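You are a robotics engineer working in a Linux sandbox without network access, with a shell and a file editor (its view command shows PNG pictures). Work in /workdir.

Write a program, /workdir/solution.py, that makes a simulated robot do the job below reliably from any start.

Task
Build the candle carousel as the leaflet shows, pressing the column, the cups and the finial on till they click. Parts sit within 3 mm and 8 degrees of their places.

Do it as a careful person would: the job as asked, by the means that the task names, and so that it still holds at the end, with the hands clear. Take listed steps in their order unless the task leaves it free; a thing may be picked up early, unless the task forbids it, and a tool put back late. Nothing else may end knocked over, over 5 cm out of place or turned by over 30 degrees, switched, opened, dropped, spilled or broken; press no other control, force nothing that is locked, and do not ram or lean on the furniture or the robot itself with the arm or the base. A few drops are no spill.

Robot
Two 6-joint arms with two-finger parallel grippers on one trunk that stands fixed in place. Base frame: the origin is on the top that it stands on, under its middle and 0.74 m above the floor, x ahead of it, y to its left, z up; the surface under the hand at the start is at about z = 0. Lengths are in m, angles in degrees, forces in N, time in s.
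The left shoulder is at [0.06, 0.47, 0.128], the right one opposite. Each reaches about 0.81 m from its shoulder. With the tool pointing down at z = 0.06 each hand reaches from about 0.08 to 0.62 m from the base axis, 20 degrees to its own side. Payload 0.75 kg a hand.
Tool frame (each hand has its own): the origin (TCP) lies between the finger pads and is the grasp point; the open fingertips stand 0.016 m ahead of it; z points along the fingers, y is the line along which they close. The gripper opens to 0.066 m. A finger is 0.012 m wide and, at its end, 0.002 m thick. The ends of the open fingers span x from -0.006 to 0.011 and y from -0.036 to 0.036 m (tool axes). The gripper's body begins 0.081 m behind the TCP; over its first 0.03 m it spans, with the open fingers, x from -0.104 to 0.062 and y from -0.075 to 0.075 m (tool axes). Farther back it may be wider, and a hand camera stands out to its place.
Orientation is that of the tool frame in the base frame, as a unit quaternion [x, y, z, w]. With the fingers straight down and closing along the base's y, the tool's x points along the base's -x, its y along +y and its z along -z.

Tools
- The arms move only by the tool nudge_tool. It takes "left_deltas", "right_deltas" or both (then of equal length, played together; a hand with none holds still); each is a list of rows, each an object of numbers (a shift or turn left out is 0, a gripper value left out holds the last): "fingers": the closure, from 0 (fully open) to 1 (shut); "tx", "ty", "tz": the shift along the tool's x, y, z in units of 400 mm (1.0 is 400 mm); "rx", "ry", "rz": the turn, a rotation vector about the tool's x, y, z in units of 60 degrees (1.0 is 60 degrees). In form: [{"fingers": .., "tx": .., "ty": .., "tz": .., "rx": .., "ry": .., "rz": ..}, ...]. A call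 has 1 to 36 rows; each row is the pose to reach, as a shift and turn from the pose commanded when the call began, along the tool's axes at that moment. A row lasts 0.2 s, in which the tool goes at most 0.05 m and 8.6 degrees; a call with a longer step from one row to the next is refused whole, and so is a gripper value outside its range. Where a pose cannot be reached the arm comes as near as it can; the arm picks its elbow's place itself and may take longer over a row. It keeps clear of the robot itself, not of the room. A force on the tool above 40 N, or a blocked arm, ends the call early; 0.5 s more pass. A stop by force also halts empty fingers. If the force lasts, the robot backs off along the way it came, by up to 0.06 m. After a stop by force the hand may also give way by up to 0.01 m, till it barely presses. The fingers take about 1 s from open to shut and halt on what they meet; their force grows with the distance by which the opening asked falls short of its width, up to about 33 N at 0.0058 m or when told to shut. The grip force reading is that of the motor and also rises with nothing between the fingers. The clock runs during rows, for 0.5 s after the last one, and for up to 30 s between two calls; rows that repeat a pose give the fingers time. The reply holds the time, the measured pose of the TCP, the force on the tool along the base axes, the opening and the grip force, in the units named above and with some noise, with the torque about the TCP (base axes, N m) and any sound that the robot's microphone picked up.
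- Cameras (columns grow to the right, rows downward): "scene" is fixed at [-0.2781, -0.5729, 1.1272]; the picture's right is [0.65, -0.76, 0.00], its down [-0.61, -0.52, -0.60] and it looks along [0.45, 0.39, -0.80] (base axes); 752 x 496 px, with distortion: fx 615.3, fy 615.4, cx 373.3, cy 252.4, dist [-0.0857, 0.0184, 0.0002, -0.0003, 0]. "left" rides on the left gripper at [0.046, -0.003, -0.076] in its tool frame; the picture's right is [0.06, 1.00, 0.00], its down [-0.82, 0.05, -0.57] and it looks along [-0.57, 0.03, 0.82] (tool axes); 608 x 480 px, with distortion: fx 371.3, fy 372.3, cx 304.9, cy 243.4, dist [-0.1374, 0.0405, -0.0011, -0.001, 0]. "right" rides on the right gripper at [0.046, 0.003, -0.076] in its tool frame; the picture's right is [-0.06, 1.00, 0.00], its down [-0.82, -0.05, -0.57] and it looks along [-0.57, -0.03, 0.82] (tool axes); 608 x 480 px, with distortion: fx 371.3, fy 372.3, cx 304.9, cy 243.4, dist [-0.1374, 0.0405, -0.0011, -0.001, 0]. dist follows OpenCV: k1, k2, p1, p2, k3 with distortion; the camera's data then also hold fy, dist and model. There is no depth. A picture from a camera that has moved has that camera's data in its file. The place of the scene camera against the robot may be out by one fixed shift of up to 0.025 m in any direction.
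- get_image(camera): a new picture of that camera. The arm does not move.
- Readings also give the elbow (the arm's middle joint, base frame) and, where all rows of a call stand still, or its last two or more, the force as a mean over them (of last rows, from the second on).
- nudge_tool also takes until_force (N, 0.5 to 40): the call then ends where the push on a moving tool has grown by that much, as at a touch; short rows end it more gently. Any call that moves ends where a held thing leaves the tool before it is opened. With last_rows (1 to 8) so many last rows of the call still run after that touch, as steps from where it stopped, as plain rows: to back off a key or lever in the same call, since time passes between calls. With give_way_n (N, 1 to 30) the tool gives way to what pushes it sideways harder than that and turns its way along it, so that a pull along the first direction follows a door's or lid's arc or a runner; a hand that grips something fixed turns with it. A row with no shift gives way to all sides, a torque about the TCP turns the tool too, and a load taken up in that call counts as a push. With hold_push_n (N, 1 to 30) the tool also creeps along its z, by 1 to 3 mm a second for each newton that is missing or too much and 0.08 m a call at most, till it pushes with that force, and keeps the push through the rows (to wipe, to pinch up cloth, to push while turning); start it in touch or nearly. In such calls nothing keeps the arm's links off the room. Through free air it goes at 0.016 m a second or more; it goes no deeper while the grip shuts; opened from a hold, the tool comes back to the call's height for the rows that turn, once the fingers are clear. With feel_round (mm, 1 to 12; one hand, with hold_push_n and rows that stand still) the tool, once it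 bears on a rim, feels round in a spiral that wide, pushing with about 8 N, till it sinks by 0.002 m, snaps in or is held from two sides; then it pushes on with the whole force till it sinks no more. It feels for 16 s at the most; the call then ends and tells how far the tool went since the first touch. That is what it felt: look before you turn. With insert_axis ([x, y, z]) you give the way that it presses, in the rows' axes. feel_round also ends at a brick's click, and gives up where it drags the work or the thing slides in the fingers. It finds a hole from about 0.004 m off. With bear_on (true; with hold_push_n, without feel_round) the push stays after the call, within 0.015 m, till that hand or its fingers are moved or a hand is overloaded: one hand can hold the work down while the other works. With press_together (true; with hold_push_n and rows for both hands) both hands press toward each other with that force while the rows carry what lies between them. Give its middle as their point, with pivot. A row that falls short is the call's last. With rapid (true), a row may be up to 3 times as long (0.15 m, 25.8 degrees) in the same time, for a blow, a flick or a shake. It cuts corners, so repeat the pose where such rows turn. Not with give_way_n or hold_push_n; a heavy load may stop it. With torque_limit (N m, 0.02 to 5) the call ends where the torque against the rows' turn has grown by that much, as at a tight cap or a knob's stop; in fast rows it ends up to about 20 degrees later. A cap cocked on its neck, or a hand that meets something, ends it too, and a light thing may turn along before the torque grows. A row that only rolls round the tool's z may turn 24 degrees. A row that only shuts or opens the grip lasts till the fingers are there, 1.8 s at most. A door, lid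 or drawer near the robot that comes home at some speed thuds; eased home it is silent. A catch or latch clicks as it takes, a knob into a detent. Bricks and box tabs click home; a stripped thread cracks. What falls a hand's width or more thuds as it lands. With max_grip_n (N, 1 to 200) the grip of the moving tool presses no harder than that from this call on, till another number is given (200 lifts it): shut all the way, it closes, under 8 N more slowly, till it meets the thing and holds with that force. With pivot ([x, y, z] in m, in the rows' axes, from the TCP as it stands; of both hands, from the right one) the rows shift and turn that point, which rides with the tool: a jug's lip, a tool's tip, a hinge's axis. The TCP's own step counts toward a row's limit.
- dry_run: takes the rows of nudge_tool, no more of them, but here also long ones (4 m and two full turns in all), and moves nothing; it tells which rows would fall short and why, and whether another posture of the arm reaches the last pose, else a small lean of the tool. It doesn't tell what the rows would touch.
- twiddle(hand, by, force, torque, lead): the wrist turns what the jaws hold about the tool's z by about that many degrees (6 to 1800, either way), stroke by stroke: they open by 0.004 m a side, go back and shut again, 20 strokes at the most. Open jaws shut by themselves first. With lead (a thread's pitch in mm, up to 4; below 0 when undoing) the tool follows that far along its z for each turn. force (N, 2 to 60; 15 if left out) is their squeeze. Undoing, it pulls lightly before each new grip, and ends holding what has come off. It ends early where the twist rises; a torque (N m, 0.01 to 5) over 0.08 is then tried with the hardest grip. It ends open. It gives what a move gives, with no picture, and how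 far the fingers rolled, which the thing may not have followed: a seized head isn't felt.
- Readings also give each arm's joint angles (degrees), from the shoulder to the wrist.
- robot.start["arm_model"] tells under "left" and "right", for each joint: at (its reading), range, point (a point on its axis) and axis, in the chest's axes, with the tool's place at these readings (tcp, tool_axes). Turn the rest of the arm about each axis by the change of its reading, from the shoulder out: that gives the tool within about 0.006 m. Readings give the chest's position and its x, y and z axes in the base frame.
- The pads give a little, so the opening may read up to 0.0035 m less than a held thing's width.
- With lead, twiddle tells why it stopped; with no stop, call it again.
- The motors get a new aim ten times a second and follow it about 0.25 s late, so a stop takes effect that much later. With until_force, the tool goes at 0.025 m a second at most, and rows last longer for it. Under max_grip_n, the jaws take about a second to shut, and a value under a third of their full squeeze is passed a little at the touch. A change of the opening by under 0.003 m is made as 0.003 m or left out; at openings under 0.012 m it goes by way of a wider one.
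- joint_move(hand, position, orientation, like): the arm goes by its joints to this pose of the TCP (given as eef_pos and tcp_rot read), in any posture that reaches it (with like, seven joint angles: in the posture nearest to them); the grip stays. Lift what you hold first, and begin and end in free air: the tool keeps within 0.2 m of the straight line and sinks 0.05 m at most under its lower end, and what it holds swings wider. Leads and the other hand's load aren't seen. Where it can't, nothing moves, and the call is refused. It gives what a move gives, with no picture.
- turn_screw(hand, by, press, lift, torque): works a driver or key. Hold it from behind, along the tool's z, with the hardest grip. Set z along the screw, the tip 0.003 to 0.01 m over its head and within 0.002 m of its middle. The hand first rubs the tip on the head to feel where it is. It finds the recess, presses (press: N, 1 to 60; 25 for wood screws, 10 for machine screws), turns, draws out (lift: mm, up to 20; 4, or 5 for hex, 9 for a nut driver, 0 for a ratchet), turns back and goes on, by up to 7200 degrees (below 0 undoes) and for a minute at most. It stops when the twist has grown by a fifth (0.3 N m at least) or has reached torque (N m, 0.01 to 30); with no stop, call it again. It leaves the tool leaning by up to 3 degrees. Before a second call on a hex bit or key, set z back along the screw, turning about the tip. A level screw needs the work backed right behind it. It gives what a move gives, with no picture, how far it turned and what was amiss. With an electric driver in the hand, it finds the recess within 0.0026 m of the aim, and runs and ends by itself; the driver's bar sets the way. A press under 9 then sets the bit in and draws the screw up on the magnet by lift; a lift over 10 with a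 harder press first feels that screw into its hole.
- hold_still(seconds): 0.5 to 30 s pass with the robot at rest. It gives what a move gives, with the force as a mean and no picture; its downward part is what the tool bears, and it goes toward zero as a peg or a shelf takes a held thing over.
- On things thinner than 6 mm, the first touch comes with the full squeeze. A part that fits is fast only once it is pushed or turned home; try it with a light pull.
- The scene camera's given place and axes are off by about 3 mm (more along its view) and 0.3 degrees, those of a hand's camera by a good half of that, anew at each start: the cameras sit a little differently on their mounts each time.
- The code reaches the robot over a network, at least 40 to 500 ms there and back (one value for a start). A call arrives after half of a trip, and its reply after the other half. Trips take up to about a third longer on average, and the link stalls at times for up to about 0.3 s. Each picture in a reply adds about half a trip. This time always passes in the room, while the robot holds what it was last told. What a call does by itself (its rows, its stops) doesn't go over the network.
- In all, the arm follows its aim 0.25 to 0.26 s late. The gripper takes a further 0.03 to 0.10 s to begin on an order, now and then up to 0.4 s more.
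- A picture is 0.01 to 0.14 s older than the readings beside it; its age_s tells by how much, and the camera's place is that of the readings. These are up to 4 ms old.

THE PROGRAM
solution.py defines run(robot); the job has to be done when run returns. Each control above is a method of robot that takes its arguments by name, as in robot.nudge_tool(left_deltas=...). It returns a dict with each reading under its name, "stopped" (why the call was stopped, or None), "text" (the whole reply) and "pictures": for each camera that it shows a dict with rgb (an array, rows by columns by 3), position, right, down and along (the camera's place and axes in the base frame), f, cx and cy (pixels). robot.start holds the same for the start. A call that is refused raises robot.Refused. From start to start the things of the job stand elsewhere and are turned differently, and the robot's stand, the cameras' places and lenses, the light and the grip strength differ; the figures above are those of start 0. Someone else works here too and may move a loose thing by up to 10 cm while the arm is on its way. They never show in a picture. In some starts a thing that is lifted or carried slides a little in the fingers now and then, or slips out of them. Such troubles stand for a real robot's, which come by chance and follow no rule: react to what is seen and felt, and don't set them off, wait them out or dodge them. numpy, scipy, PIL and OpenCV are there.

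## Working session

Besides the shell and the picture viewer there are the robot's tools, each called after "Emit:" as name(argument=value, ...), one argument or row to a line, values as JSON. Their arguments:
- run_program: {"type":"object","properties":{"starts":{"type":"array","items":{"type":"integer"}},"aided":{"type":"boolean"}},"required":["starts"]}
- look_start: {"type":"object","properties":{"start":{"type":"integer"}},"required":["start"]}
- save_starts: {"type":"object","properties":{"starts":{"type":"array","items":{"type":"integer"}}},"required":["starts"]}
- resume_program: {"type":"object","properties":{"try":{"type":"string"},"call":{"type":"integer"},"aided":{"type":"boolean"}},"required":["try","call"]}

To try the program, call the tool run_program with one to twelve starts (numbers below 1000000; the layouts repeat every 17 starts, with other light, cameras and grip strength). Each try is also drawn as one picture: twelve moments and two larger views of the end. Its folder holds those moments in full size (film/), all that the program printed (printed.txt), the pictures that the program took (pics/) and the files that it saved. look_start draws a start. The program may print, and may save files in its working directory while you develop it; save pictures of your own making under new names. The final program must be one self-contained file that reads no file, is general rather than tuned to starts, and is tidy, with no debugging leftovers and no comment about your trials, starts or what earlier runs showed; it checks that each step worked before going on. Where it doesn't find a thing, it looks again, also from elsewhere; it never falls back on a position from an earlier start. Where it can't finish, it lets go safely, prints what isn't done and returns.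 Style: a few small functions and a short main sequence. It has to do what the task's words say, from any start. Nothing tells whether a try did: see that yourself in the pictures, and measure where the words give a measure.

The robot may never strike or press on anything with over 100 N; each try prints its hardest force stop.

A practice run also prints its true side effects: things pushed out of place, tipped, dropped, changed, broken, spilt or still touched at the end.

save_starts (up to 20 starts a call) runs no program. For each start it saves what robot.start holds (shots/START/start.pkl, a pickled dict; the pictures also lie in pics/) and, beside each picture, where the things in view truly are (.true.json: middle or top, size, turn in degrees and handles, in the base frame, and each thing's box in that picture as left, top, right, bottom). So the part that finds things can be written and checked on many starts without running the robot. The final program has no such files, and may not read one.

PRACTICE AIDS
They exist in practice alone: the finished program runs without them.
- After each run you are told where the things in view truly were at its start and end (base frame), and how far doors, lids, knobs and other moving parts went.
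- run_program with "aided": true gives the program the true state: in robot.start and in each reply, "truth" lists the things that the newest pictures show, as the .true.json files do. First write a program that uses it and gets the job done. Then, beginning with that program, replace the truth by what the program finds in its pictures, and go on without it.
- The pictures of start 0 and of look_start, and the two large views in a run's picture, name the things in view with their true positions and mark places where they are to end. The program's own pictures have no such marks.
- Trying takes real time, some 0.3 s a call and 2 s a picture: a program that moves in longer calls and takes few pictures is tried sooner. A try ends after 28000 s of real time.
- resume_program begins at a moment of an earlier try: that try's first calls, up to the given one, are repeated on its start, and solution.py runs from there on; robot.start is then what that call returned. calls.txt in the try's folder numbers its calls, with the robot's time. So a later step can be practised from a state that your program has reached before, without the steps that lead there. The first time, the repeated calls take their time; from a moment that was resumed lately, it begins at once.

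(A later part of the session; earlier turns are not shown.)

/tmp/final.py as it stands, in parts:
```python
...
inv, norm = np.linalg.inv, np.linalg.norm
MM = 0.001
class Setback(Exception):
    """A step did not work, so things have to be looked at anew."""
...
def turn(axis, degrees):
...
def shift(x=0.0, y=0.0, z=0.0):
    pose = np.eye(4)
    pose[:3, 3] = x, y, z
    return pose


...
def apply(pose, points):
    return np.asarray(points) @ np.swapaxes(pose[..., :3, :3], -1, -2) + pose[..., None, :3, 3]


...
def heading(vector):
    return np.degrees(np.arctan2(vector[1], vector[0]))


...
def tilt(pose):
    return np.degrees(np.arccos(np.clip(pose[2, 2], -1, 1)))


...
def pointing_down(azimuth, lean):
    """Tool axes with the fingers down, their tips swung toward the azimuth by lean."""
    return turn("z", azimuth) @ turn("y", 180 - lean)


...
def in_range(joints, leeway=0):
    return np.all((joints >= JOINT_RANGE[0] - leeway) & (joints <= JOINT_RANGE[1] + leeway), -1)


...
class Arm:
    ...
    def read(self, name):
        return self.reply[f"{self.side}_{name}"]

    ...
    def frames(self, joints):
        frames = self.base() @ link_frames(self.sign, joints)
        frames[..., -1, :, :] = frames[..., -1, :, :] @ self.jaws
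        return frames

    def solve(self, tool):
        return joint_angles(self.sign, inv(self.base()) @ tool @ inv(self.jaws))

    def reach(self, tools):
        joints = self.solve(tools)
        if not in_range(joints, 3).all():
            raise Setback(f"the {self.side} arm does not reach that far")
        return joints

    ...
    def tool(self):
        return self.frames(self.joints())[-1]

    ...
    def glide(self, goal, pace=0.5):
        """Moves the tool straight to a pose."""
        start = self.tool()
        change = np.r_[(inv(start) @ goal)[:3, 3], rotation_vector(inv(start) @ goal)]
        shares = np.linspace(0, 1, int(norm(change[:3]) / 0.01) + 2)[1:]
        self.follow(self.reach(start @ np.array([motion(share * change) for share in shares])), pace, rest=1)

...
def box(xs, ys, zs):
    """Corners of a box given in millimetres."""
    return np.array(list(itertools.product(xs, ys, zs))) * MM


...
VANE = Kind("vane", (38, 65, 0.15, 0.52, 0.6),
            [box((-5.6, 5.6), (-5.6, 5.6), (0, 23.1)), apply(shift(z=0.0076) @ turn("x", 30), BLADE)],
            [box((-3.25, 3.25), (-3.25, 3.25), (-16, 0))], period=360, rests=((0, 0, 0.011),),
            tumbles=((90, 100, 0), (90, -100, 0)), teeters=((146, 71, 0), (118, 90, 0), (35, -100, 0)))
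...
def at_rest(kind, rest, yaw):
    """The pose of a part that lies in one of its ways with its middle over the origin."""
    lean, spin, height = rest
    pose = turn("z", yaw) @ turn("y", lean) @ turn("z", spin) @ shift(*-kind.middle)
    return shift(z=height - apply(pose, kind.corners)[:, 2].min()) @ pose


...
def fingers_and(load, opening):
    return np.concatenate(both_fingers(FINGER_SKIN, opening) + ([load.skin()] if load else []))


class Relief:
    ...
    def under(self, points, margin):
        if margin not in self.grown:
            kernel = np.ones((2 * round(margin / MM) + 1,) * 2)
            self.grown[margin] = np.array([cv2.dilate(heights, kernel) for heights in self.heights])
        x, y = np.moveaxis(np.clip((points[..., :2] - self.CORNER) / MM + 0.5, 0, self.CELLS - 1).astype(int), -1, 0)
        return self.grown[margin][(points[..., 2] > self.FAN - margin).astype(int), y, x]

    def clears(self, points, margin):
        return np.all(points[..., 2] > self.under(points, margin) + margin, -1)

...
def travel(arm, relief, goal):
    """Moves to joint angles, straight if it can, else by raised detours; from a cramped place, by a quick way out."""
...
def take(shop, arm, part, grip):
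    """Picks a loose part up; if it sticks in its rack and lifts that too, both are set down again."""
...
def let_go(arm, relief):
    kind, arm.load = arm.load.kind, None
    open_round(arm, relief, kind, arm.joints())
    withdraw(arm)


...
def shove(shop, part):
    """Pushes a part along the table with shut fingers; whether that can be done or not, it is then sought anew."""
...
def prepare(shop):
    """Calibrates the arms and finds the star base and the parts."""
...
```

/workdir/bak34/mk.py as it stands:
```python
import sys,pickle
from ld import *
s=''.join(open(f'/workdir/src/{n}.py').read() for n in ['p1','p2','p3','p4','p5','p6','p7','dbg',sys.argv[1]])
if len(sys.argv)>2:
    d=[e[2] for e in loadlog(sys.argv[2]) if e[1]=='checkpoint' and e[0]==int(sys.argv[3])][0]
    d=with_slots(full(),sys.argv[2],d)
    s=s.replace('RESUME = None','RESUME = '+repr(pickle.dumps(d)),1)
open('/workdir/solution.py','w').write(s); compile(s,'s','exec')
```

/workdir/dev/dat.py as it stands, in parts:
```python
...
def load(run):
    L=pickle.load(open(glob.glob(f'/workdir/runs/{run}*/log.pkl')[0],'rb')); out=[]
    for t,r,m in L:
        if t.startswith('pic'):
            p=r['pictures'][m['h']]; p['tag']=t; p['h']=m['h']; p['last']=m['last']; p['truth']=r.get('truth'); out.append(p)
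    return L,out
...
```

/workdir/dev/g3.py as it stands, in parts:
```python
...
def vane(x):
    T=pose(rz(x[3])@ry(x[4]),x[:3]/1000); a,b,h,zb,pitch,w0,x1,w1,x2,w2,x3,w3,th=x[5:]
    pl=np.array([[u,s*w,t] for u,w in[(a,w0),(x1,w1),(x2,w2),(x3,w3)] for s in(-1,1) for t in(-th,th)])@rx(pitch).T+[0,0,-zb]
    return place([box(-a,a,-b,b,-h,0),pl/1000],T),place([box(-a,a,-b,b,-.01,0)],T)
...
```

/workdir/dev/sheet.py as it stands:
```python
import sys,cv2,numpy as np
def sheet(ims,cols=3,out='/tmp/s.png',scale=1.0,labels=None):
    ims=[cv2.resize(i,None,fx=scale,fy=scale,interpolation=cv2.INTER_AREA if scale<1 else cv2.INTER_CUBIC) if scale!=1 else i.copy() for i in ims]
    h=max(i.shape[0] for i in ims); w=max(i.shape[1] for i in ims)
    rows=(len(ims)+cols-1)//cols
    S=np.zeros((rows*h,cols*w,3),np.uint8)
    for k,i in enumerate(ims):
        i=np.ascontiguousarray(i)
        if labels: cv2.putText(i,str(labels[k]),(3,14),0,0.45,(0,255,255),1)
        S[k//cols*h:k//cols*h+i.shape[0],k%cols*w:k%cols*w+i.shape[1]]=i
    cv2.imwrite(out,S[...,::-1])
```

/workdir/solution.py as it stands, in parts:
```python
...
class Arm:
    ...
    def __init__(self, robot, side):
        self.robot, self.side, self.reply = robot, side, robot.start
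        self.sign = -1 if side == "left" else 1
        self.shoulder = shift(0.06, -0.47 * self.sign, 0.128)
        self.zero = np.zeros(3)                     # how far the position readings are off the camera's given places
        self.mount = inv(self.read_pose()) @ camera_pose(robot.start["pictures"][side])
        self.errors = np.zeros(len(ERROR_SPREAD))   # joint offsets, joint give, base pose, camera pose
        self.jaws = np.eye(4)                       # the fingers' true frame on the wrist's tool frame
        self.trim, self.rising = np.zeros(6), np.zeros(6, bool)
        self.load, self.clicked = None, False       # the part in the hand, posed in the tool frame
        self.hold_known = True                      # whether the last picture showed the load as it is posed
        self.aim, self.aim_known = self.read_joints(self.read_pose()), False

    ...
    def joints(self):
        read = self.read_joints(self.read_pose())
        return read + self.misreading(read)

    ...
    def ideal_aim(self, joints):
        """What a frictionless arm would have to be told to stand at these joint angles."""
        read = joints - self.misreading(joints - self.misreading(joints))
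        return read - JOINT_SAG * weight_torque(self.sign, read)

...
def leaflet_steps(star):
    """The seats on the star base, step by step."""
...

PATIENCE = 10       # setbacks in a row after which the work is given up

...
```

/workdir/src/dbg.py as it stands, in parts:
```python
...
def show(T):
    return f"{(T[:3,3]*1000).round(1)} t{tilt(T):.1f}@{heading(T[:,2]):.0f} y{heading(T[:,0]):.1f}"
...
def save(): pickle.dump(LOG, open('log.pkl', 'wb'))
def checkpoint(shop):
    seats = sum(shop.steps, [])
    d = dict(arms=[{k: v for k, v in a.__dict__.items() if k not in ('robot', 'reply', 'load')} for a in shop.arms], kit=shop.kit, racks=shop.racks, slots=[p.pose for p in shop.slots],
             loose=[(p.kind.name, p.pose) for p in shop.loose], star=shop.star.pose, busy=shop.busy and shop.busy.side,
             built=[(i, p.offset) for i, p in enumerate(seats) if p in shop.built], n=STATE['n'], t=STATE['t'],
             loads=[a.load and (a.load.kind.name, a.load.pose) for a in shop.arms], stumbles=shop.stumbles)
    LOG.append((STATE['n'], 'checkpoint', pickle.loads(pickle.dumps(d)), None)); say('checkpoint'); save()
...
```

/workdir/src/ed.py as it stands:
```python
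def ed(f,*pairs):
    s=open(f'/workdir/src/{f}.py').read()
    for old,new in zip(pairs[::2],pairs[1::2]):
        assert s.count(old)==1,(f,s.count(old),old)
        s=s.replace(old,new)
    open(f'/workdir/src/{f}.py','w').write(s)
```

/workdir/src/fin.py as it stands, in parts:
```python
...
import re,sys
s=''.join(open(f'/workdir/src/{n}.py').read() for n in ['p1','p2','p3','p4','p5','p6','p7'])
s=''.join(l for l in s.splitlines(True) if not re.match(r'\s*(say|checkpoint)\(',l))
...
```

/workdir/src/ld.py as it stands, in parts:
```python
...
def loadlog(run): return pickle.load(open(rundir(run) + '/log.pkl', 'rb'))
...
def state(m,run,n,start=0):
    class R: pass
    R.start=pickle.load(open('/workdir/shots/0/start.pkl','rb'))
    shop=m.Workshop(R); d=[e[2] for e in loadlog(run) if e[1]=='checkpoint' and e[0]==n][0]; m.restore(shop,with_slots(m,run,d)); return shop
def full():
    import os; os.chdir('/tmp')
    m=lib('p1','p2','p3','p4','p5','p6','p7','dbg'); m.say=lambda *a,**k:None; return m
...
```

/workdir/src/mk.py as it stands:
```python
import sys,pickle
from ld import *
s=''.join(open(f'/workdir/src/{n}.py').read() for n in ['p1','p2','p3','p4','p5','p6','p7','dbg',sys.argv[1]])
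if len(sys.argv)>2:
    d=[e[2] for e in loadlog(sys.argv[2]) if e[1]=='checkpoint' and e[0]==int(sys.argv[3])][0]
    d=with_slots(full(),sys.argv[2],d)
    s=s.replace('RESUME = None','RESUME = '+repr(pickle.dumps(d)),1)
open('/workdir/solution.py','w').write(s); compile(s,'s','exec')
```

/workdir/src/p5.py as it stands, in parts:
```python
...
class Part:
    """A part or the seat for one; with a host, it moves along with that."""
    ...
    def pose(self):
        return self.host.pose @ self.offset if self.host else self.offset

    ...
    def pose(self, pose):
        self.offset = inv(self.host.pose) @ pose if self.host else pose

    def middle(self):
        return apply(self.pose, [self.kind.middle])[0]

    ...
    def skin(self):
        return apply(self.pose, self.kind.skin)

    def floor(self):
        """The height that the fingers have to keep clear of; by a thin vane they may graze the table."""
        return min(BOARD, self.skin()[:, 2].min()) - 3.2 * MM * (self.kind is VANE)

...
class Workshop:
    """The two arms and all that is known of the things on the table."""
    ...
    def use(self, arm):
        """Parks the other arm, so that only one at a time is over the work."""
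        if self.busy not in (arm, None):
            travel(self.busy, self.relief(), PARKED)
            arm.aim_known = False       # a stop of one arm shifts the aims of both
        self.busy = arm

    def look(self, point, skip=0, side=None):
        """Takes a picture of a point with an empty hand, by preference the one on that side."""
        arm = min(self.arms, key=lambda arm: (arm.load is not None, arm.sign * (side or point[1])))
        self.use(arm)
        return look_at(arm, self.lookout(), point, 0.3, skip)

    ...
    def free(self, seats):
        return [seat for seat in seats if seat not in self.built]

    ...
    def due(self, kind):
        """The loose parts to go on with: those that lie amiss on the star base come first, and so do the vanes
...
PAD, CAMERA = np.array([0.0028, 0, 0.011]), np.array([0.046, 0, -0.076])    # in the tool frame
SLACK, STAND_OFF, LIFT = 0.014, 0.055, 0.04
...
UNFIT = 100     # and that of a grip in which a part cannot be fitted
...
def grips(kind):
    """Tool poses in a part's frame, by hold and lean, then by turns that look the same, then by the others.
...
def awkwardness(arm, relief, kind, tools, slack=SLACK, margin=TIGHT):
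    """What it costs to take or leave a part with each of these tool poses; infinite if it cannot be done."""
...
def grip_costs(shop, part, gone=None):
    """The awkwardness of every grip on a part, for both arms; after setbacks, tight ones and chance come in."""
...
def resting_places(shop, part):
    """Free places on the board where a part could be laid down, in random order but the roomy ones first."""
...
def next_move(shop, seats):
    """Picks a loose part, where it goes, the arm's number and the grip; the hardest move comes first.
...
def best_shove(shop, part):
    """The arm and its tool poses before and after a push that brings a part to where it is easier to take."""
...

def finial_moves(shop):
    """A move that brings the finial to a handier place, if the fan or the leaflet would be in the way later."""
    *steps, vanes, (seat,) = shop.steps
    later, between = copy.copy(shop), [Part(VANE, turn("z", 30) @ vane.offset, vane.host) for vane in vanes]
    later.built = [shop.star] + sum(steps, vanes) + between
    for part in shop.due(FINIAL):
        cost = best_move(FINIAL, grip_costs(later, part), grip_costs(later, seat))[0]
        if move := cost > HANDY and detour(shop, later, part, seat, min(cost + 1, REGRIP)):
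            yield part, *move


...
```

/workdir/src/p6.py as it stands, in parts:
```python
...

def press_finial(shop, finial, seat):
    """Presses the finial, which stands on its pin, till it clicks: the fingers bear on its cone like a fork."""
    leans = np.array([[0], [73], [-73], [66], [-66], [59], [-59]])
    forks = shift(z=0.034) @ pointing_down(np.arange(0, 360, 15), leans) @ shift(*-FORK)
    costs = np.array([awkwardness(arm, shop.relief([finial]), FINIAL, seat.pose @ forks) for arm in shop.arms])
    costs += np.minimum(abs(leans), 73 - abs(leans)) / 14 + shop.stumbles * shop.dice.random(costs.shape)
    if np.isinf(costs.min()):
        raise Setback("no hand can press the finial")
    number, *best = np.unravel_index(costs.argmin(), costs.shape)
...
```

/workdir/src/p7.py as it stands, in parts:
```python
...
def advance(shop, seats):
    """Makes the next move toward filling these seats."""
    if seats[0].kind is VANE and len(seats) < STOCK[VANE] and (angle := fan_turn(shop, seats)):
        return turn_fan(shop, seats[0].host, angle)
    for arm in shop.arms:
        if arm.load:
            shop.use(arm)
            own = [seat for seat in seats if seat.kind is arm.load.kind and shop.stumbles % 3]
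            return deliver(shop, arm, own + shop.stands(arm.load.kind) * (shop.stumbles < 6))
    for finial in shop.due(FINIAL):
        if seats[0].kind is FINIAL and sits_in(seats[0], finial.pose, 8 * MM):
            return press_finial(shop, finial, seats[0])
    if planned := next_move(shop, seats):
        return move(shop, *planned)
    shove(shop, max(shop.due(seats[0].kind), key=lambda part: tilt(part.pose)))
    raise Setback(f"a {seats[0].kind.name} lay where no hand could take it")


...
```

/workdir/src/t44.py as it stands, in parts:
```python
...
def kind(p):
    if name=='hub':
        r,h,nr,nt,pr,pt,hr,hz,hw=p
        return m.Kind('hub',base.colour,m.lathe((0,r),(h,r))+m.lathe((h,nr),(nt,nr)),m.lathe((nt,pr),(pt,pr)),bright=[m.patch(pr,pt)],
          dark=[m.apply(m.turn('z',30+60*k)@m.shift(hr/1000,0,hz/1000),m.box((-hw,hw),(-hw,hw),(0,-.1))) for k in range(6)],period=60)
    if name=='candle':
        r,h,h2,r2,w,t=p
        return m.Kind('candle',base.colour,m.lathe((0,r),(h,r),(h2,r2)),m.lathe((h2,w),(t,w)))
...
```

```bash
cd /workdir/src; export OMP_NUM_THREADS=1; python - <<'E'
from ed import ed
import glob
f=[n for n in ('p5','p6') if 'def finial_moves' in open(f'/workdir/src/{n}.py').read()][0]
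ed(f,'def finial_moves(shop):','''def blade_pinches(vane):
    """Tool poses that pinch a vane's blade with the fingers closing level; none unless the blade stands on edge."""
    normal = (vane.pose @ turn("x", 30))[:3, 2]
    azimuths, leans = np.mgrid[90:360:180, -60:61:15].reshape(2, -1)
    postures = pointing_down(heading(normal) + azimuths, leans) @ shift(*-PAD)
    points = apply(vane.pose, box((50, 62, 74), (0,), (7.6,))) if abs(normal[2]) < 0.65 else []
    return np.reshape([shift(*point) @ postures for point in points], (-1, 4, 4))


def best_pull(shop, vane):
    """The place, arm number and grip for lifting a lying vane into the open by its blade, or None."""
    def costs_at(part):
        relief = shop.relief([vane], part.floor())
        return np.array([awkwardness(arm, relief, VANE, part.pose @ pinches) for arm in shop.arms])

    pinches, options = inv(vane.pose) @ blade_pinches(vane), [(UNFIT, None)]
    taking = costs_at(vane) if len(pinches) else np.inf
    for place in itertools.islice(resting_places(shop, vane), 60 * np.isfinite(taking).any()):
        costs = taking + costs_at(place)
        number, index = np.unravel_index(costs.argmin(), costs.shape)
        then = grip_costs(shop, place, vane).min() + 3 * norm(place.middle() - vane.middle())
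        options.append((costs.min() + then, (place, number, pinches[index])))
    return min(options, key=lambda option: option[0])[1]


def finial_moves(shop):''')
ed('p6','def press_finial(shop, finial, seat):','''def pull_out(shop, vane, place, number, grip):
    """Carries a vane by its blade to a free place, where it is then sought anew."""
    arm = shop.arms[number]
    say("PULL", arm.side, show(vane.pose), "tool", show(vane.pose @ grip), "to", show(place.pose))
    shop.use(arm)
    take(shop, arm, vane, grip)
    arm.load.pose = inv(grip)
    say("pulled", arm.read("opening"), draw=(arm.look(), VANE, arm.tool() @ arm.load.pose))
    travel(arm, shop.relief(), arm.reach(shift(z=LIFT) @ place.pose @ grip))
    arm.glide(shift(z=4 * MM) @ place.pose @ grip, 0.25)
    let_go(arm, shop.relief(floor=0))


def press_finial(shop, finial, seat):''')
ed('p7','''    shove(shop, max(shop.due(seats[0].kind), key=lambda part: tilt(part.pose)))
    raise Setback(f"a {seats[0].kind.name} lay where no hand could take it")''','''    stray = max(shop.due(seats[0].kind), key=lambda part: tilt(part.pose))
    if planned := stray.kind is VANE and best_pull(shop, stray):
        pull_out(shop, stray, *planned)
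    else:
        shove(shop, stray)
    raise Setback(f"a {stray.kind.name} lay where no hand could take it")''')
E
cat > x10.py <<'E'
RESUME = None
def run(robot):
    try:
        shop = Workshop(Spy(robot)); prepare(shop); checkpoint(shop)
    finally: save()
E
cat > t67.py <<'E'
from ld import *
import time
m=full()
shop=state(m,'033_start452',915)
shop.loose=[p for p in shop.loose if p.kind is not m.VANE]; shop.stumbles=1
for rest in m.VANE.tumbles:
    P=m.at_rest(m.VANE,rest,0); yaw=55-m.heading(P[:,0])
    part=m.Part(m.VANE,m.shift(0.485+0.006,0.057,m.BOARD)@m.at_rest(m.VANE,rest,yaw)); shop.loose.append(part)
    t=time.time(); r=m.best_pull(shop,part)
    print(m.show(part.pose),m.grip_costs(shop,part).min(),m.best_shove(shop,part)[0],r and (m.show(r[0].pose),r[1],m.show(part.pose@r[2])),time.time()-t)
    shop.loose.remove(part)
part=m.Part(m.VANE,m.shift(0.45,0.2,0.04)); print(m.best_pull(shop,part))
E
python t67.py; cat fin.py; python mk.py x10
```

```text
[460.4  29.8  18.5] t90.0@-35 y55.0 inf <lib.Arm object at 0x7faf51ce8690> None 12.33991265296936
[475.9  18.9  18.5] t90.0@145 y55.0 inf <lib.Arm object at 0x7faf3f914050> None 2.941818952560425
None
"""Builds the final file: p1..p7 without the development lines."""
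import re,sys
s=''.join(open(f'/workdir/src/{n}.py').read() for n in ['p1','p2','p3','p4','p5','p6','p7'])
s=''.join(l for l in s.splitlines(True) if not re.match(r'\s*(say|checkpoint)\(',l))
compile(s,'s','exec')
open(sys.argv[1] if len(sys.argv)>1 else '/workdir/solution.py','w').write(s)
print(len(s.splitlines()),'lines')
for i,l in enumerate(s.splitlines(),1):
    if len(l)>120: print(i,len(l),l.strip()[:70])
```

```bash
cd /workdir/src; export OMP_NUM_THREADS=1; cat > t68.py <<'E'
from ld import *
import time,itertools
m=full()
shop=state(m,'033_start452',915)
shop.loose=[p for p in shop.loose if p.kind is not m.VANE]; shop.stumbles=1
print([m.show(p.pose) for p in shop.built if p.kind is m.VANE],shop.kit)
for rest in m.VANE.tumbles:
    P=m.at_rest(m.VANE,rest,0); yaw=55-m.heading(P[:,0])
    vane=m.Part(m.VANE,m.shift(0.485+0.006,0.057,m.BOARD)@m.at_rest(m.VANE,rest,yaw)); shop.loose.append(vane)
    pin=m.inv(vane.pose)@m.blade_pinches(vane)
    def costs_at(part):
        relief = shop.relief([vane], part.floor())
        return np.array([m.awkwardness(arm, relief, m.VANE, part.pose @ pin) for arm in shop.arms])
    tk=costs_at(vane); print(tk.reshape(2,3,2,9)); print((vane.pose@pin)[::18,:3,3]*1000)
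    for place in itertools.islice(m.resting_places(shop,vane),25):
        c=costs_at(place); print(m.show(place.pose),np.isfinite(c).sum(1),(c+tk).min(),m.grip_costs(shop,place,vane).min())
    shop.loose.remove(vane)
E
python t68.py
```

```text
['[338.2  37.5 204.7] t2.9@152 y83.8', '[309.9  25.  203. ] t4.9@177 y143.7', '[306.6  -5.8 202.2] t5.7@-156 y-156.1', '[331.6 -24.1 203. ] t4.9@-129 y-96.0', '[359.9 -11.6 204.7] t2.9@-104 y-36.1'] [0.3 0. ]
[[[[inf inf inf inf inf inf inf inf inf]
   [inf inf inf inf inf inf inf inf inf]]

  [[inf inf inf inf inf inf inf inf inf]
   [inf inf inf inf inf inf inf inf inf]]

  [[inf inf inf inf inf inf inf inf inf]
   [inf inf inf inf inf inf inf inf inf]]]


 [[[inf inf inf inf inf inf inf inf inf]
   [inf inf inf inf inf inf inf inf inf]]

  [[inf inf inf inf inf inf inf inf inf]
   [inf inf inf inf inf inf inf inf inf]]

  [[inf inf inf inf inf inf inf inf inf]
   [inf inf inf inf inf inf inf inf inf]]]]
[[500.2  75.3  30.2]
 [507.   85.   32.3]
 [513.8  94.7  34.4]]
[ 334.7 -147.4   18.5] t90.0@-43 y-133.2 [0 0] inf 1.0418890660015823
[ 260.1 -276.3   18.5] t90.0@96 y5.9 [0 0] inf 1.0418890660015823
[ 272.4 -143.6   18.5] t90.0@-17 y-106.6 [0 0] inf inf
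[ 291.  -229.1   18.5] t90.0@-39 y51.5 [ 0 22] inf 1.0418890660015807
[ 278.3 -191.8   18.5] t90.0@176 y-94.4 [ 0 37] inf 1.0418890660015807
[ 348.8 -250.6   18.5] t90.0@-120 y150.2 [0 0] inf 1.0418890660015823
[488.3 300.3  18.5] t90.0@-165 y-75.4 [28  0] inf 1.0418890660015807
[ 279.6 -208.3   18.5] t90.0@-21 y69.0 [ 0 16] inf 1.0418890660015807
[ 482.1 -144.2   18.5] t90.0@109 y-161.1 [ 0 10] inf 1.0439234385983849
[ 343.  -204.    18.5] t90.0@-72 y-162.4 [0 0] inf 1.0418890660015823
[ 255.5 -208.6   18.5] t90.0@11 y-79.1 [0 0] inf 1.0418890660015823
[ 245.3 -232.8   18.5] t90.0@-94 y-3.9 [ 0 43] inf 1.0418890660015814
[ 310.  -211.4   18.5] t90.0@15 y105.0 [ 0 14] inf 1.0418890660015807
[ 449.2 -128.1   18.5] t90.0@9 y98.8 [0 8] inf 1.0418890660015807
[ 434.7 -164.    18.5] t90.0@104 y-166.4 [ 0 13] inf 1.0418890660015807
[ 257.8 -230.6   18.5] t90.0@5 y94.9 [ 0 25] inf 1.0418890660015807
[ 452.5 -165.6   18.5] t90.0@19 y-70.8 [0 0] inf 1.0418890660015823
[ 341.  -155.2   18.5] t90.0@76 y166.5 [0 5] inf 1.0418890660015807
[427.6  78.7  18.5] t90.0@69 y-20.9 [0 0] inf 1.0418890660015823
[407.9 169.8  18.5] t90.0@-135 y-45.0 [4 0] inf 1.0418890660015814
[ 439.4 -169.9   18.5] t90.0@42 y-47.5 [0 0] inf 1.0418890660015823
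[ 274.  -301.7   18.5] t90.0@26 y116.0 [ 4 48] inf 1.0418890660015807
[ 338.5 -159.2   18.5] t90.0@49 y139.3 [0 0] inf 1.0418890660015807
[ 474.7 -127.6   18.5] t90.0@-175 y-85.2 [ 0 29] inf 2.2418428479765833
[ 293.5 -222.4   18.5] t90.0@-10 y-99.7 [0 0] inf 1.0418890660015823
[[[[inf inf inf inf inf inf inf inf inf]
   [inf inf inf inf inf inf inf inf inf]]

  [[inf inf inf inf inf inf inf inf inf]
   [inf inf inf inf inf inf inf inf inf]]

  [[inf inf inf inf inf inf inf inf inf]
   [inf inf inf inf inf inf inf inf inf]]]


 [[[inf inf inf inf inf inf inf inf inf]
   [inf inf inf inf inf inf inf inf inf]]

  [[inf inf inf inf inf inf inf inf inf]
   [inf inf inf inf inf inf inf inf inf]]

  [[inf inf inf inf inf inf inf inf inf]
   [inf inf inf inf inf inf inf inf inf]]]]
[[492.6  54.1  30.2]
 [499.4  63.8  32.3]
 [506.1  73.5  34.4]]
[ 486.8 -133.4   18.5] t90.0@21 y111.0 [0 0] inf 1.0418890660015807
[474.4 -46.8  18.5] t90.0@162 y71.8 [9 2] inf inf
[ 312.5 -320.1   18.5] t90.0@175 y85.4 [ 0 30] inf 1.041889066001583
[ 344.7 -236.2   18.5] t90.0@-175 y94.6 [ 0 16] inf 1.041889066001583
[442.9  74.9  18.5] t90.0@44 y-45.6 [0 0] inf 1.0418890660015823
[ 271.4 -291.2   18.5] t90.0@-165 y104.9 [ 0 39] inf 1.041889066001583
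[ 452.1 -100.8   18.5] t90.0@138 y48.2 [0 2] inf 1.0418890660015823
[ 271.  -112.9   18.5] t90.0@-177 y-87.5 [0 0] inf 2.2418890660015807
[ 277.2 -141.2   18.5] t90.0@17 y-73.3 [ 0 25] inf 1.0418890660015823
[ 332.7 -291.9   18.5] t90.0@161 y71.0 [ 0 28] inf 1.0418890660015823
[ 266.5 -196.8   18.5] t90.0@-128 y-37.7 [0 0] inf 1.0418890660015814
[ 483.2 -152.5   18.5] t90.0@32 y121.6 [0 0] inf 1.0418890660015807
[ 345.5 -175.3   18.5] t90.0@38 y128.1 [0 0] inf 1.0418890660015807
[ 242.3 -265.3   18.5] t90.0@-80 y10.0 [0 0] inf 1.0418890660015807
[ 335.4 -282.9   18.5] t90.0@-118 y152.0 [ 0 41] inf 1.0418890660015823
[ 257.2 -172.3   18.5] t90.0@75 y-14.9 [ 0 26] inf 1.0480946193855951
[ 285.1 -176.6   18.5] t90.0@-158 y112.4 [ 0 13] inf 1.041889066001583
[ 331.3 -218.3   18.5] t90.0@-16 y73.6 [0 0] inf 1.0418890660015807
[ 430.5 -157.8   18.5] t90.0@123 y33.5 [0 2] inf 1.0418890660015823
[ 303.8 -314.5   18.5] t90.0@168 y77.7 [ 0 30] inf 1.0418890660015823
[ 332.7 -150.6   18.5] t90.0@-49 y-138.8 [0 5] inf 1.0418890660015823
[ 335.2 -210.3   18.5] t90.0@25 y115.5 [0 0] inf 1.0418890660015807
[ 409.6 -160.5   18.5] t90.0@64 y-26.0 [ 0 15] inf 1.2302069286416355
[ 426.5 -168.9   18.5] t90.0@176 y86.4 [0 7] inf 1.0418890660015823
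[471.  -56.8  18.5] t90.0@-20 y69.9 [0 0] inf inf
```

Emit:
run_program(
  starts=[471],
  aided=true,
)

```text
start 471: the program ran to its end; ended at 208 s after 102 calls; force stops 0; side effects: none; picture: runs/035_start471/film.png
truly, at the start (base frame, m): star base middle [0.337, 0.008, 0.03], turned -90.0 degrees; carousel candle middle [0.303, 0.371, 0.059], turned -90.0 degrees; carousel candle middle [0.303, 0.327, 0.059], turned -90.0 degrees; carousel candle middle [0.303, 0.283, 0.059], turned -90.0 degrees; carousel candle middle [0.303, 0.239, 0.059], turned -90.0 degrees; carousel candle middle [0.303, 0.195, 0.059], turned -90.0 degrees; fan hub middle [0.468, -0.127, 0.033], turned -90.0 degrees; fan vane middle [0.443, 0.37, 0.041], turned 0.0 degrees; fan vane middle [0.443, 0.308, 0.041], turned 0.0 degrees; fan vane middle [0.443, 0.246, 0.041], turned 0.0 degrees; fan vane middle [0.443, -0.23, 0.041], turned 0.0 degrees; fan vane middle [0.443, -0.292, 0.04], turned 0.0 degrees; fan vane middle [0.443, -0.354, 0.041], turned 0.0 degrees; centre column middle [0.484, 0.172, 0.027], turned -110.0 degrees; candle cup middle [0.2, -0.333, 0.018], turned -102.0 degrees; candle cup middle [0.32, -0.184, 0.027], turned 95.0 degrees
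truly, at the end (base frame, m): star base middle [0.337, 0.008, 0.03], turned -90.0 degrees; carousel candle middle [0.303, 0.371, 0.059], turned -90.0 degrees; carousel candle middle [0.303, 0.327, 0.059], turned -90.0 degrees; carousel candle middle [0.303, 0.283, 0.059], turned -90.0 degrees; carousel candle middle [0.303, 0.239, 0.059], turned -90.0 degrees; carousel candle middle [0.303, 0.195, 0.059], turned -90.0 degrees; fan hub middle [0.468, -0.127, 0.033], turned -90.0 degrees; fan vane middle [0.443, 0.37, 0.041], turned 0.0 degrees; fan vane middle [0.443, 0.308, 0.041], turned 0.0 degrees; fan vane middle [0.443, 0.246, 0.041], turned 0.0 degrees; fan vane middle [0.443, -0.23, 0.041], turned 0.0 degrees; fan vane middle [0.443, -0.292, 0.04], turned 0.0 degrees; fan vane middle [0.443, -0.354, 0.041], turned 0.0 degrees; centre column middle [0.484, 0.172, 0.027], turned -110.0 degrees; candle cup middle [0.2, -0.333, 0.018], turned -102.0 degrees; candle cup middle [0.32, -0.184, 0.027], turned 95.0 degrees
```

```bash
cd /workdir/src; export OMP_NUM_THREADS=1; cat > mk2.py <<'E'
import sys,pickle
from ld import *
m=full()
s=''.join(open(f'/workdir/src/{n}.py').read() for n in ['p1','p2','p3','p4','p5','p6','p7','dbg','x3'])
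d=[e[2] for e in loadlog('035_start471') if e[1]=='checkpoint'][0]
seats=sum(m.leaflet_steps(m.Part(m.STAR,np.eye(4))),[])
d['built']=[(i,p.offset) for i,p in enumerate(seats[:-2])]
d['loose']=[]; d['busy']='left'; d['setback']=True; d['stumbles']=1
for a in d['arms']: a['aim_known']=False
s=s.replace('RESUME = None','RESUME = '+repr(pickle.dumps(d)),1)
s=s.replace("RESUME = None\n    elif","RESUME = None; [setattr(a,'aim',a.ideal_aim(a.joints())) for a in shop.arms]\n    elif")
s=s.replace('PATIENCE = 10','PATIENCE = %s'%sys.argv[1])
open('/workdir/solution.py','w').write(s); compile(s,'s','exec')
E
python mk2.py 2; grep -c "setattr(a,'aim'" /workdir/solution.py
```

```text
1
```

Emit:
resume_program(
  try="034_start471",
  call=963,
  aided=true,
)

```text
start 471: the program ran to its end; ended at 1555 s after 44 calls; force stops 0; side effects: none; picture: runs/036_start471/film.png
truly, at the start (base frame, m): star base middle [0.337, 0.008, 0.03], turned -90.0 degrees; carousel candle middle [0.303, 0.371, 0.059], turned -90.0 degrees; carousel candle middle [0.303, 0.327, 0.059], turned -90.0 degrees; carousel candle middle [0.303, 0.283, 0.059], turned -90.0 degrees; carousel candle middle [0.303, 0.239, 0.059], turned -90.0 degrees; carousel candle middle [0.303, 0.195, 0.059], turned -90.0 degrees; fan hub middle [0.468, -0.127, 0.033], turned -90.0 degrees; fan vane middle [0.443, 0.37, 0.041], turned 0.0 degrees; fan vane middle [0.443, 0.308, 0.041], turned 0.0 degrees; fan vane middle [0.443, 0.246, 0.041], turned 0.0 degrees; fan vane middle [0.443, -0.23, 0.041], turned 0.0 degrees; fan vane middle [0.443, -0.292, 0.04], turned 0.0 degrees; fan vane middle [0.443, -0.354, 0.041], turned 0.0 degrees; centre column middle [0.484, 0.172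, 0.027], turned -110.0 degrees; candle cup middle [0.2, -0.333, 0.018], turned -102.0 degrees; candle cup middle [0.32, -0.184, 0.027], turned 95.0 degrees
truly, at the end (base frame, m): star base middle [0.337, 0.008, 0.03], turned -90.0 degrees; carousel candle middle [0.412, 0.009, 0.086], turned 19.0 degrees; carousel candle middle [0.26, -0.041, 0.086], turned 82.0 degrees; carousel candle middle [0.353, 0.089, 0.087], turned 60.0 degrees; carousel candle middle [0.26, 0.056, 0.086], turned 108.0 degrees; carousel candle middle [0.354, -0.072, 0.086], turned -145.0 degrees; fan hub middle [0.328, 0.009, 0.207], turned -22.0 degrees; fan vane middle [0.394, -0.018, 0.207], turned -22.0 degrees; fan vane middle [0.318, 0.079, 0.202], turned 98.0 degrees; fan vane middle [0.478, 0.063, 0.025], turned 49.0 degrees; fan vane middle [0.384, 0.053, 0.203], turned 38.0 degrees; fan vane middle [0.272, -0.036, 0.208], turned -142.0 degrees; fan vane middle [0.262, 0.035, 0.205], turned 158.0 degrees; centre column middle [0.328, 0.008, 0.124], turned 41.0 degrees; candle cup middle [0.412, 0.008, 0.049], turned 168.0 degrees; candle cup middle [0.354, -0.072, 0.049], turned -103.0 degrees
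Setback: a vane lay where no hand could take it
Not fitted: vane, finial
```

```bash
cd /workdir/runs/036_start471; cut -c1-200 say.txt | tail -50; tail -3 calls.txt; sed -n 1008,1030p ../034_start471/calls.txt | tr '\n' ';'
```

```text
[116 1472s] host star base 0.71 0.36 [-0.3  0.2  0.2] [334.   12.1  12.2] t0.0@-87 y0.5 1
[116 1472s] examine candle 0.87 0.62 [-0.2  0.7  0.6] 0.4
[116 1472s] examine candle 0.35 0.10 [-0.2  0.8  0. ] 0.6
[116 1472s] examine candle 0.71 0.63 [-0.6 -2.6 -0.3] 1.4
[116 1472s] examine candle 0.45 0.13 [-0.1  2.8 -0.5] 1.3
[116 1472s] examine candle 0.00 0.00 [ 0. -0.  0.] 0.0
[116 1472s] host hub 0.66 0.80 [-0.3 -0.9  0.3] [333.6  11.1 186.6] t2.5@88 y8.5 1
[116 1472s] examine vane 0.93 0.87 [-0.1 -0.1 -0.4] 0.8
[116 1472s] examine vane 0.93 0.76 [-0.5  0.2  2.3] 1.0
[116 1472s] examine vane 0.83 0.81 [-0.5 -0.5  0.7] 0.9
[116 1472s] examine vane 0.85 0.93 [-0.3  0.1 -0.3] 0.5
[116 1472s] examine vane 0.08 0.68 [ 0.8 -0.5  0.8] 1.4
[116 1472s] examine vane 0.95 0.65 [ 0.2 -0.3  0.3] 1.3
[122 1488s] confirm vane 1.15 0.97 1 [409.4 101.4  14.5] t90.5@-69 y20.7
[122 1488s] confirm vane 0.93 0.75 1 [413.9  87.7  16.1] t89.1@111 y20.6
[122 1488s] confirm vane 0.83 0.80 1 [407.6  99.5  28.3] t17.3@142 y20.0
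[122 1488s] confirm vane 0.82 0.78 1 [405.3 107.8  53.8] t161.0@-82 y16.0
[122 1488s] confirm vane 0.57 0.62 1 [552.9 144.2  12.2] t88.7@171 y-98.9
[122 1488s] search [0.3 0.1 0. ] 0 ['finial'] 
[124 1492s] confirm vane 1.15 0.97 1 [409.4 101.4  14.5] t90.5@-69 y20.7
[124 1492s] confirm vane 0.93 0.75 1 [413.9  87.7  16.1] t89.1@111 y20.6
[124 1492s] confirm vane 0.83 0.80 1 [407.6  99.5  28.3] t17.3@142 y20.0
[124 1492s] confirm vane 0.82 0.78 1 [405.3 107.8  53.8] t161.0@-82 y16.0
[124 1492s] confirm vane 0.57 0.62 1 [552.9 144.2  12.2] t88.7@171 y-98.9
[124 1492s] search [0.3 0.1 0. ] 3 ['finial'] 
[126 1495s] confirm vane 1.15 0.97 1 [409.4 101.4  14.5] t90.5@-69 y20.7
[126 1495s] confirm vane 0.93 0.75 1 [413.9  87.7  16.1] t89.1@111 y20.6
[126 1495s] confirm vane 0.83 0.80 1 [407.6  99.5  28.3] t17.3@142 y20.0
[126 1495s] confirm vane 0.82 0.78 1 [405.3 107.8  53.8] t161.0@-82 y16.0
[126 1495s] confirm vane 0.57 0.62 1 [552.9 144.2  12.2] t88.7@171 y-98.9
[126 1495s] search [0.2 0.1 0. ] 0 ['finial'] 
[128 1498s] confirm vane 1.15 0.97 1 [409.4 101.4  14.5] t90.5@-69 y20.7
[128 1498s] confirm vane 0.93 0.75 1 [413.9  87.7  16.1] t89.1@111 y20.6
[128 1498s] confirm vane 0.83 0.80 1 [407.6  99.5  28.3] t17.3@142 y20.0
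[128 1498s] confirm vane 0.82 0.78 1 [405.3 107.8  53.8] t161.0@-82 y16.0
[128 1498s] confirm vane 0.57 0.62 1 [552.9 144.2  12.2] t88.7@171 y-98.9
[128 1498s] search [0.2 0.2 0. ] 0 ['finial'] 
[130 1501s] confirm vane 1.19 0.90 2 [407.1 102.9  20.3] t91.8@-70 y20.2
[130 1501s] confirm vane 1.04 0.78 2 [412.6  88.4  18.3] t89.1@111 y20.6
[130 1501s] confirm vane 0.97 0.64 2 [410.   96.   22.5] t168.6@-71 y15.8
[130 1501s] confirm vane 0.90 0.64 2 [410.   95.9  16.6] t14.1@88 y14.3
[130 1501s] confirm vane 0.57 0.62 1 [552.9 144.2  12.2] t88.7@171 y-98.9
[130 1501s] confirm finial 1.24 1.00 1 [490.6 180.3  14.1] t1.0@-125 y1.0
[130 1501s] search [0.4 0.1 0. ] 0 [] 
[130 1501s] checkpoint
[130 1501s] detour inf 101.0 120
[130 1501s] SHOVE vane left [407.1 102.9  20.3] t91.8@-70 y20.2 tool [408.7 145.3  31.3] t150.0@-120 y-120.0 [ 61.9 -90.4   0. ]
[139 1544s] SETBACK a vane lay where no hand could take it
1005 1553.1 s joint_move
1006 1554.2 s nudge_tool
1007 1555.3 s nudge_tool
1008 1554.9 s nudge_tool;1009 1556.0 s nudge_tool;1010 1559.1 s nudge_tool;1011 1561.3 s nudge_tool;1012 1565.0 s nudge_tool;1013 1566.9 s nudge_tool;1014 1570.8 s nudge_tool;1015 1574.6 s nudge_tool;1016 1575.7 s nudge_tool;1017 1575.8 s get_image;1018 1579.8 s nudge_tool;1019 1583.7 s nudge_tool;1020 1584.7 s nudge_tool;1021 1585.6 s joint_move;1022 1589.5 s nudge_tool;1023 1590.9 s nudge_tool;1024 1591.1 s get_image;1025 1597.4 s nudge_tool;1026 1598.8 s nudge_tool;1027 1599.7 s joint_move;1028 1603.6 s nudge_tool;1029 1605.4 s nudge_tool;1030 1605.5 s get_image;
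```

```bash
cd /workdir/src; export OMP_NUM_THREADS=1; cat > t69.py <<'E'
from ld import *
import time,itertools
m=full()
shop=state(m,'036_start471',130)
vane=[p for p in shop.loose if p.kind is m.VANE][0]
print(shop.stumbles,m.show(vane.pose),vane.floor(),vane.skin()[:,2].min())
g=m.grip_costs(shop,vane); T,R=m.grips(m.VANE)
for a,i,j,k in np.argwhere(np.isfinite(g)): print(a,m.show(T[i,j,k]),g[a,i,j,k],R[i,k],m.show(vane.pose@T[i,j,k]))
pin=m.inv(vane.pose)@m.blade_pinches(vane)
def costs_at(part):
    relief = shop.relief([vane], part.floor())
    return np.array([m.awkwardness(arm, relief, m.VANE, part.pose @ pin) for arm in shop.arms])
tk=costs_at(vane); print(tk.reshape(2,3,2,9)[0]); print((vane.pose@pin)[::18,:3,3]*1000)
a=shop.arms[0]; rel=shop.relief([vane],vane.floor())
for t in (vane.pose@pin)[36:]:
    q=a.solve(t); f=a.frames(q)
    print(q.round(),m.in_range(q),rel.clears(m.apply(f[-1],m.fingers_and(None,0.025)),m.TIGHT),rel.clears(m.apply(f[-1],m.HAND_SKIN),0.005),rel.clears(m.apply(f[2],m.FOREARM_SKIN),0.01), m.in_range(a.solve(t@m.shift(z=-0.055))))
E
python t69.py
```

```text
1 [407.1 102.9  20.3] t91.8@-70 y20.2 0.0088 0.012825681298799602
0 [  0.   12.2 -17.8] t45.0@-90 y-90.0 9.02428870318818 101.09231903534398 [399.2 118.6  32.9] t136.0@-60 y101.7
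0 [  0.   11.2 -19.2] t60.0@-90 y90.0 6.348896049173856 100.45 [398.9 120.   31.9] t150.5@-53 y-74.7
0 [  0.    9.7 -20.7] t30.0@-90 y-90.0 6.875277436138919 103.45 [398.6 121.5  30.5] t121.4@-64 y95.8
[[[inf inf inf 0.9 inf inf inf inf inf]
  [inf inf inf inf inf inf inf inf inf]]

 [[inf inf inf inf inf inf inf inf inf]
  [inf inf inf inf inf inf inf inf inf]]

 [[inf inf inf inf inf inf inf inf inf]
  [inf inf inf inf inf inf inf inf inf]]]
[[465.9 117.6  31. ]
 [477.1 121.7  32.9]
 [488.2 125.7  34.8]]
[ 25.  77.  11.  54. 124.  68.] False False False False False
[ 27.  73.  11.  40. 119.  65.] False False False False False
[ 31.  67.  18.  26. 110.  62.] False True False True False
[35. 52. 43. 13. 92. 60.] True True False True True
[40. 44. 56. -0. 79. 65.] True True True True True
[ 45.  39.  66. -15.  70.  76.] True True False False True
[ 50.  38.  73. -33.  65.  89.] True True False False True
[ 55.  39.  78. -51.  65. 105.] True True False False True
[ 59.  43.  80. -67.  70. 118.] True True False False True
[ 59.  43.  80. -67.  70. -61.] True True False False True
[ 56.  39.  78. -51.  65. -75.] True True False False True
[ 51.  38.  74. -33.  65. -90.] True True False False True
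[  46.   39.   67.  -16.   69. -104.] True True False False True
[  40.   43.   58.   -0.   78. -114.] True True False True True
[  35.   50.   45.   13.   91. -120.] True True False True True
[  31.   63.   24.   26.  108. -119.] True True True True False
[  28.   73.   11.   40.  119. -114.] False False False False False
[  25.   77.   11.   54.  124. -111.] False False False False False
```

```bash
cd /workdir/src; export OMP_NUM_THREADS=1; python - <<'E'
import re
for n in ('p5','p6'):
    s=open(f'/workdir/src/{n}.py').read()
    if 'def blade_pinches' not in s: continue
    a,b=s.index('def blade_pinches'),s.index('def finial_moves')
    s=s[:a]+'''def blade_pinches(vane):
    """Tool poses in a vane's frame that pinch its blade from above, roughly square to its faces."""
    azimuths, rolls, leans = np.mgrid[0:360:10, -18:19:9, -60:61:15].reshape(3, -1)
    postures = turn("z", azimuths) @ turn("x", rolls) @ pointing_down(0, leans) @ shift(*-PAD)
    postures = postures[abs(postures[:, :3, 1] @ (vane.pose @ turn("x", 30))[:3, 2]) > 0.83]
    points = apply(vane.pose, box((38, 50, 62, 74), (0,), (7.6,)))
    return inv(vane.pose) @ np.concatenate([shift(*point) @ postures for point in points])


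def best_pull(shop, vane):
    """The place, arm number and grip for lifting a lying vane into the open by its blade, or None."""
    pinches, relief, options = blade_pinches(vane), shop.relief([vane], vane.floor()), [(UNFIT, None)]
    for number, arm in enumerate(shop.arms if len(pinches) else ()):
        taking = awkwardness(arm, relief, VANE, vane.pose @ pinches)
        usable, taking = pinches[np.isfinite(taking)], taking[np.isfinite(taking)]
        for place in itertools.islice(resting_places(shop, vane), 300 * bool(len(usable))):
            costs = taking + awkwardness(arm, relief, VANE, place.pose @ usable)
            if costs.min() < min(option[0] for option in options):
                options.append((costs.min() + grip_costs(shop, place, vane).min(), (place, number, usable[costs.argmin()])))
    return min(options, key=lambda option: option[0])[1]


'''+s[b:]
    open(f'/workdir/src/{n}.py','w').write(s); print(n)
E
cat > t70.py <<'E'
from ld import *
import time,itertools
m=full()
shop=state(m,'036_start471',130)
vane=[p for p in shop.loose if p.kind is m.VANE][0]
seats=shop.free(shop.steps[4]); shop.stumbles=1
def trial(part):
    t=time.time(); mv=m.next_move(shop,seats); out=f'{m.show(part.pose)} move {bool(mv)} {time.time()-t:.0f}s'
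    if not mv:
        t=time.time(); r=m.best_pull(shop,part); out+=f' pull {r and (m.show(r[0].pose),r[1],m.show(part.pose@r[2]))} {time.time()-t:.0f}s'
        if r:
            shop.loose.remove(part); shop.loose.append(r[0]); out+=f' then {bool(m.next_move(shop,seats))}'; shop.loose.remove(r[0]); shop.loose.append(part)
        else:
            a,s,e=m.best_shove(shop,part); out+=f' shove {a and (e-s)[:2,3]*1000}'
    print(out,flush=True)
trial(vane); shop.loose.remove(vane)
for rest in m.VANE.tumbles:
    P=m.at_rest(m.VANE,rest,0); yaw=55-m.heading(P[:,0])
    part=m.Part(m.VANE,m.shift(0.485+0.006,0.06,m.BOARD)@m.at_rest(m.VANE,rest,yaw)); shop.loose.append(part); trial(part); shop.loose.remove(part)
dice=np.random.default_rng(2); c=shop.star.pose[:2,3]; relief0=shop.relief(floor=0)
for k in range(int(sys.argv[1])):
    while True:
        xy=c+dice.uniform([-0.17,-0.2],[0.19,0.2]); rest=m.VANE.tumbles[dice.integers(2)]
        floor=m.BOARD if xy[0]>shop.kit[0]-0.122 else 0
        part=m.Part(m.VANE,m.shift(*xy,floor)@m.at_rest(m.VANE,rest,dice.uniform(0,360))); sk=part.skin()
        if not (relief0.under(sk,0)>sk[:,2]).any(): break
    shop.loose.append(part); trial(part); shop.loose.remove(part)
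E
timeout 570 python t70.py 40
```

```text
p5
[407.1 102.9  20.3] t91.8@-70 y20.2 move True 12s
[460.4  32.8  18.5] t90.0@-35 y55.0 move False 0s pull ('[489.4 243.3  18.5] t90.0@20 y110.1', 0, '[489.1  62.   36. ] t150.0@-110 y70.0') 1s then False
[475.9  21.9  18.5] t90.0@145 y55.0 move False 0s pull ('[488.2 333.8  18.5] t90.0@1 y-89.1', 0, '[499.8  71.8  37.1] t165.0@-110 y-110.0') 1s then True
[177.4 -37.5   6.5] t90.0@-158 y-67.6 move False 0s pull ('[ 329.6 -148.    18.5] t90.0@180 y-90.2', 1, '[186.6 -80.5  22.8] t135.0@110 y-70.0') 15s then True
[ 277.5 -143.4   18.5] t90.0@125 y34.5 move True 7s
[315.6 143.4  18.5] t90.0@115 y24.5 move False 0s pull ('[379.  162.9  18.5] t90.0@91 y1.2', 0, '[372.3 179.2  39.2] t165.0@-140 y-140.0') 3s then True
[537.3  -4.5  18.5] t90.0@-110 y159.8 move False 0s pull None 0s shove None
[ 221.9 -110.     6.5] t90.0@-42 y-131.6 move True 6s
[383.1 183.7  18.5] t90.0@-128 y-38.0 move True 7s
[194.2 130.4   6.5] t90.0@-37 y-126.8 move True 6s
[448.7 -71.6  18.5] t90.0@-9 y80.5 move True 6s
[209.2 -78.   18.5] t90.0@-143 y-52.6 move True 6s
[ 173.5 -153.2    6.5] t90.0@36 y-54.2 move True 7s
[128.9 -79.5   6.5] t90.0@-62 y27.9 move True 6s
[ 189.8 -203.5    6.5] t90.0@-7 y83.5 move True 7s
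[ 182.6 -125.8   18.5] t90.0@109 y18.8 move True 8s
[ 534.3 -197.3   18.5] t90.0@-157 y112.7 move True 7s
[ 474.2 -186.9   18.5] t90.0@67 y156.5 move True 6s
[ 446.2 -126.1   18.5] t90.0@-8 y-98.4 move True 6s
[ 364.7 -118.1   18.5] t90.0@-137 y-46.5 move True 6s
[513.5  95.1  18.5] t90.0@-12 y-101.6 move True 6s
[220.7 165.3   6.5] t90.0@-103 y166.9 move False 6s pull ('[479.6 219.2  18.5] t90.0@168 y77.8', 0, '[177.1 165.5  23. ] t165.0@10 y10.0') 4s then True
[ 171.4 -159.3    6.5] t90.0@-118 y-28.5 move True 6s
[ 435.9 -175.    18.5] t90.0@-20 y69.8 move True 7s
[ 444.1 -182.    18.5] t90.0@-148 y121.9 move True 7s
[ 276.1 -158.9   18.5] t90.0@-155 y114.8 move True 6s
[470.7 108.6  18.5] t90.0@-94 y-4.2 move False 7s pull ('[496.2 266.2  18.5] t90.0@10 y99.5', 0, '[530.9  96.6  40.6] t165.0@-10 y170.0') 1s then False
[227.  -21.   18.5] t90.0@178 y87.5 move False 0s pull None 0s shove None
[512.8 142.6  18.5] t90.0@-42 y-132.4 move False 7s pull ('[437.  176.2  18.5] t90.0@-75 y-165.2', 0, '[486.2 104.   38.1] t150.0@-110 y70.0') 1s then True
[ 164.7 -120.4    6.5] t90.0@-61 y28.6 move True 7s
[ 469.6 -182.9   18.5] t90.0@-76 y14.1 move True 7s
[466.9 175.8  18.5] t90.0@-103 y167.3 move False 6s pull ('[453.  150.7  18.5] t90.0@-15 y-104.6', 0, '[434.3 176.6  35. ] t165.0@-180 y-180.0') 3s then True
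[ 209.9 -146.9   18.5] t90.0@-92 y-1.7 move True 6s
[185.5  51.4   6.5] t90.0@175 y85.5 move False 0s pull ('[503.8 269.6  18.5] t90.0@-168 y102.3', 0, '[180.8  89.5  24.4] t165.0@-90 y90.0') 3s then True
[502.1 -53.4  18.5] t90.0@169 y-101.4 move False 0s pull ('[ 305.7 -269.9   18.5] t90.0@9 y99.0', 1, '[488.2 -94.   35. ] t165.0@100 y100.0') 14s then True
[ 324.1 -137.    18.5] t90.0@65 y155.4 move True 7s
[ 276.9 -146.2   18.5] t90.0@-39 y-128.7 move True 7s
[533.3 -87.4  18.5] t90.0@156 y-114.2 move False 0s pull ('[ 260.7 -217.9   18.5] t90.0@-45 y44.5', 1, '[ 507.  -125.3   33.2] t150.0@60 y60.0') 13s then True
[ 512.7 -130.1   18.5] t90.0@157 y66.9 move True 7s
[ 207.9 -150.6   18.5] t90.0@61 y-29.3 move True 7s
[ 294.9 -193.6   18.5] t90.0@16 y106.1 move True 7s
[463.   47.9  18.5] t90.0@93 y2.5 move False 0s pull None 0s shove [-12.9 -38.9]
[ 261.9 -111.2   18.5] t90.0@110 y-159.6 move True 7s
```

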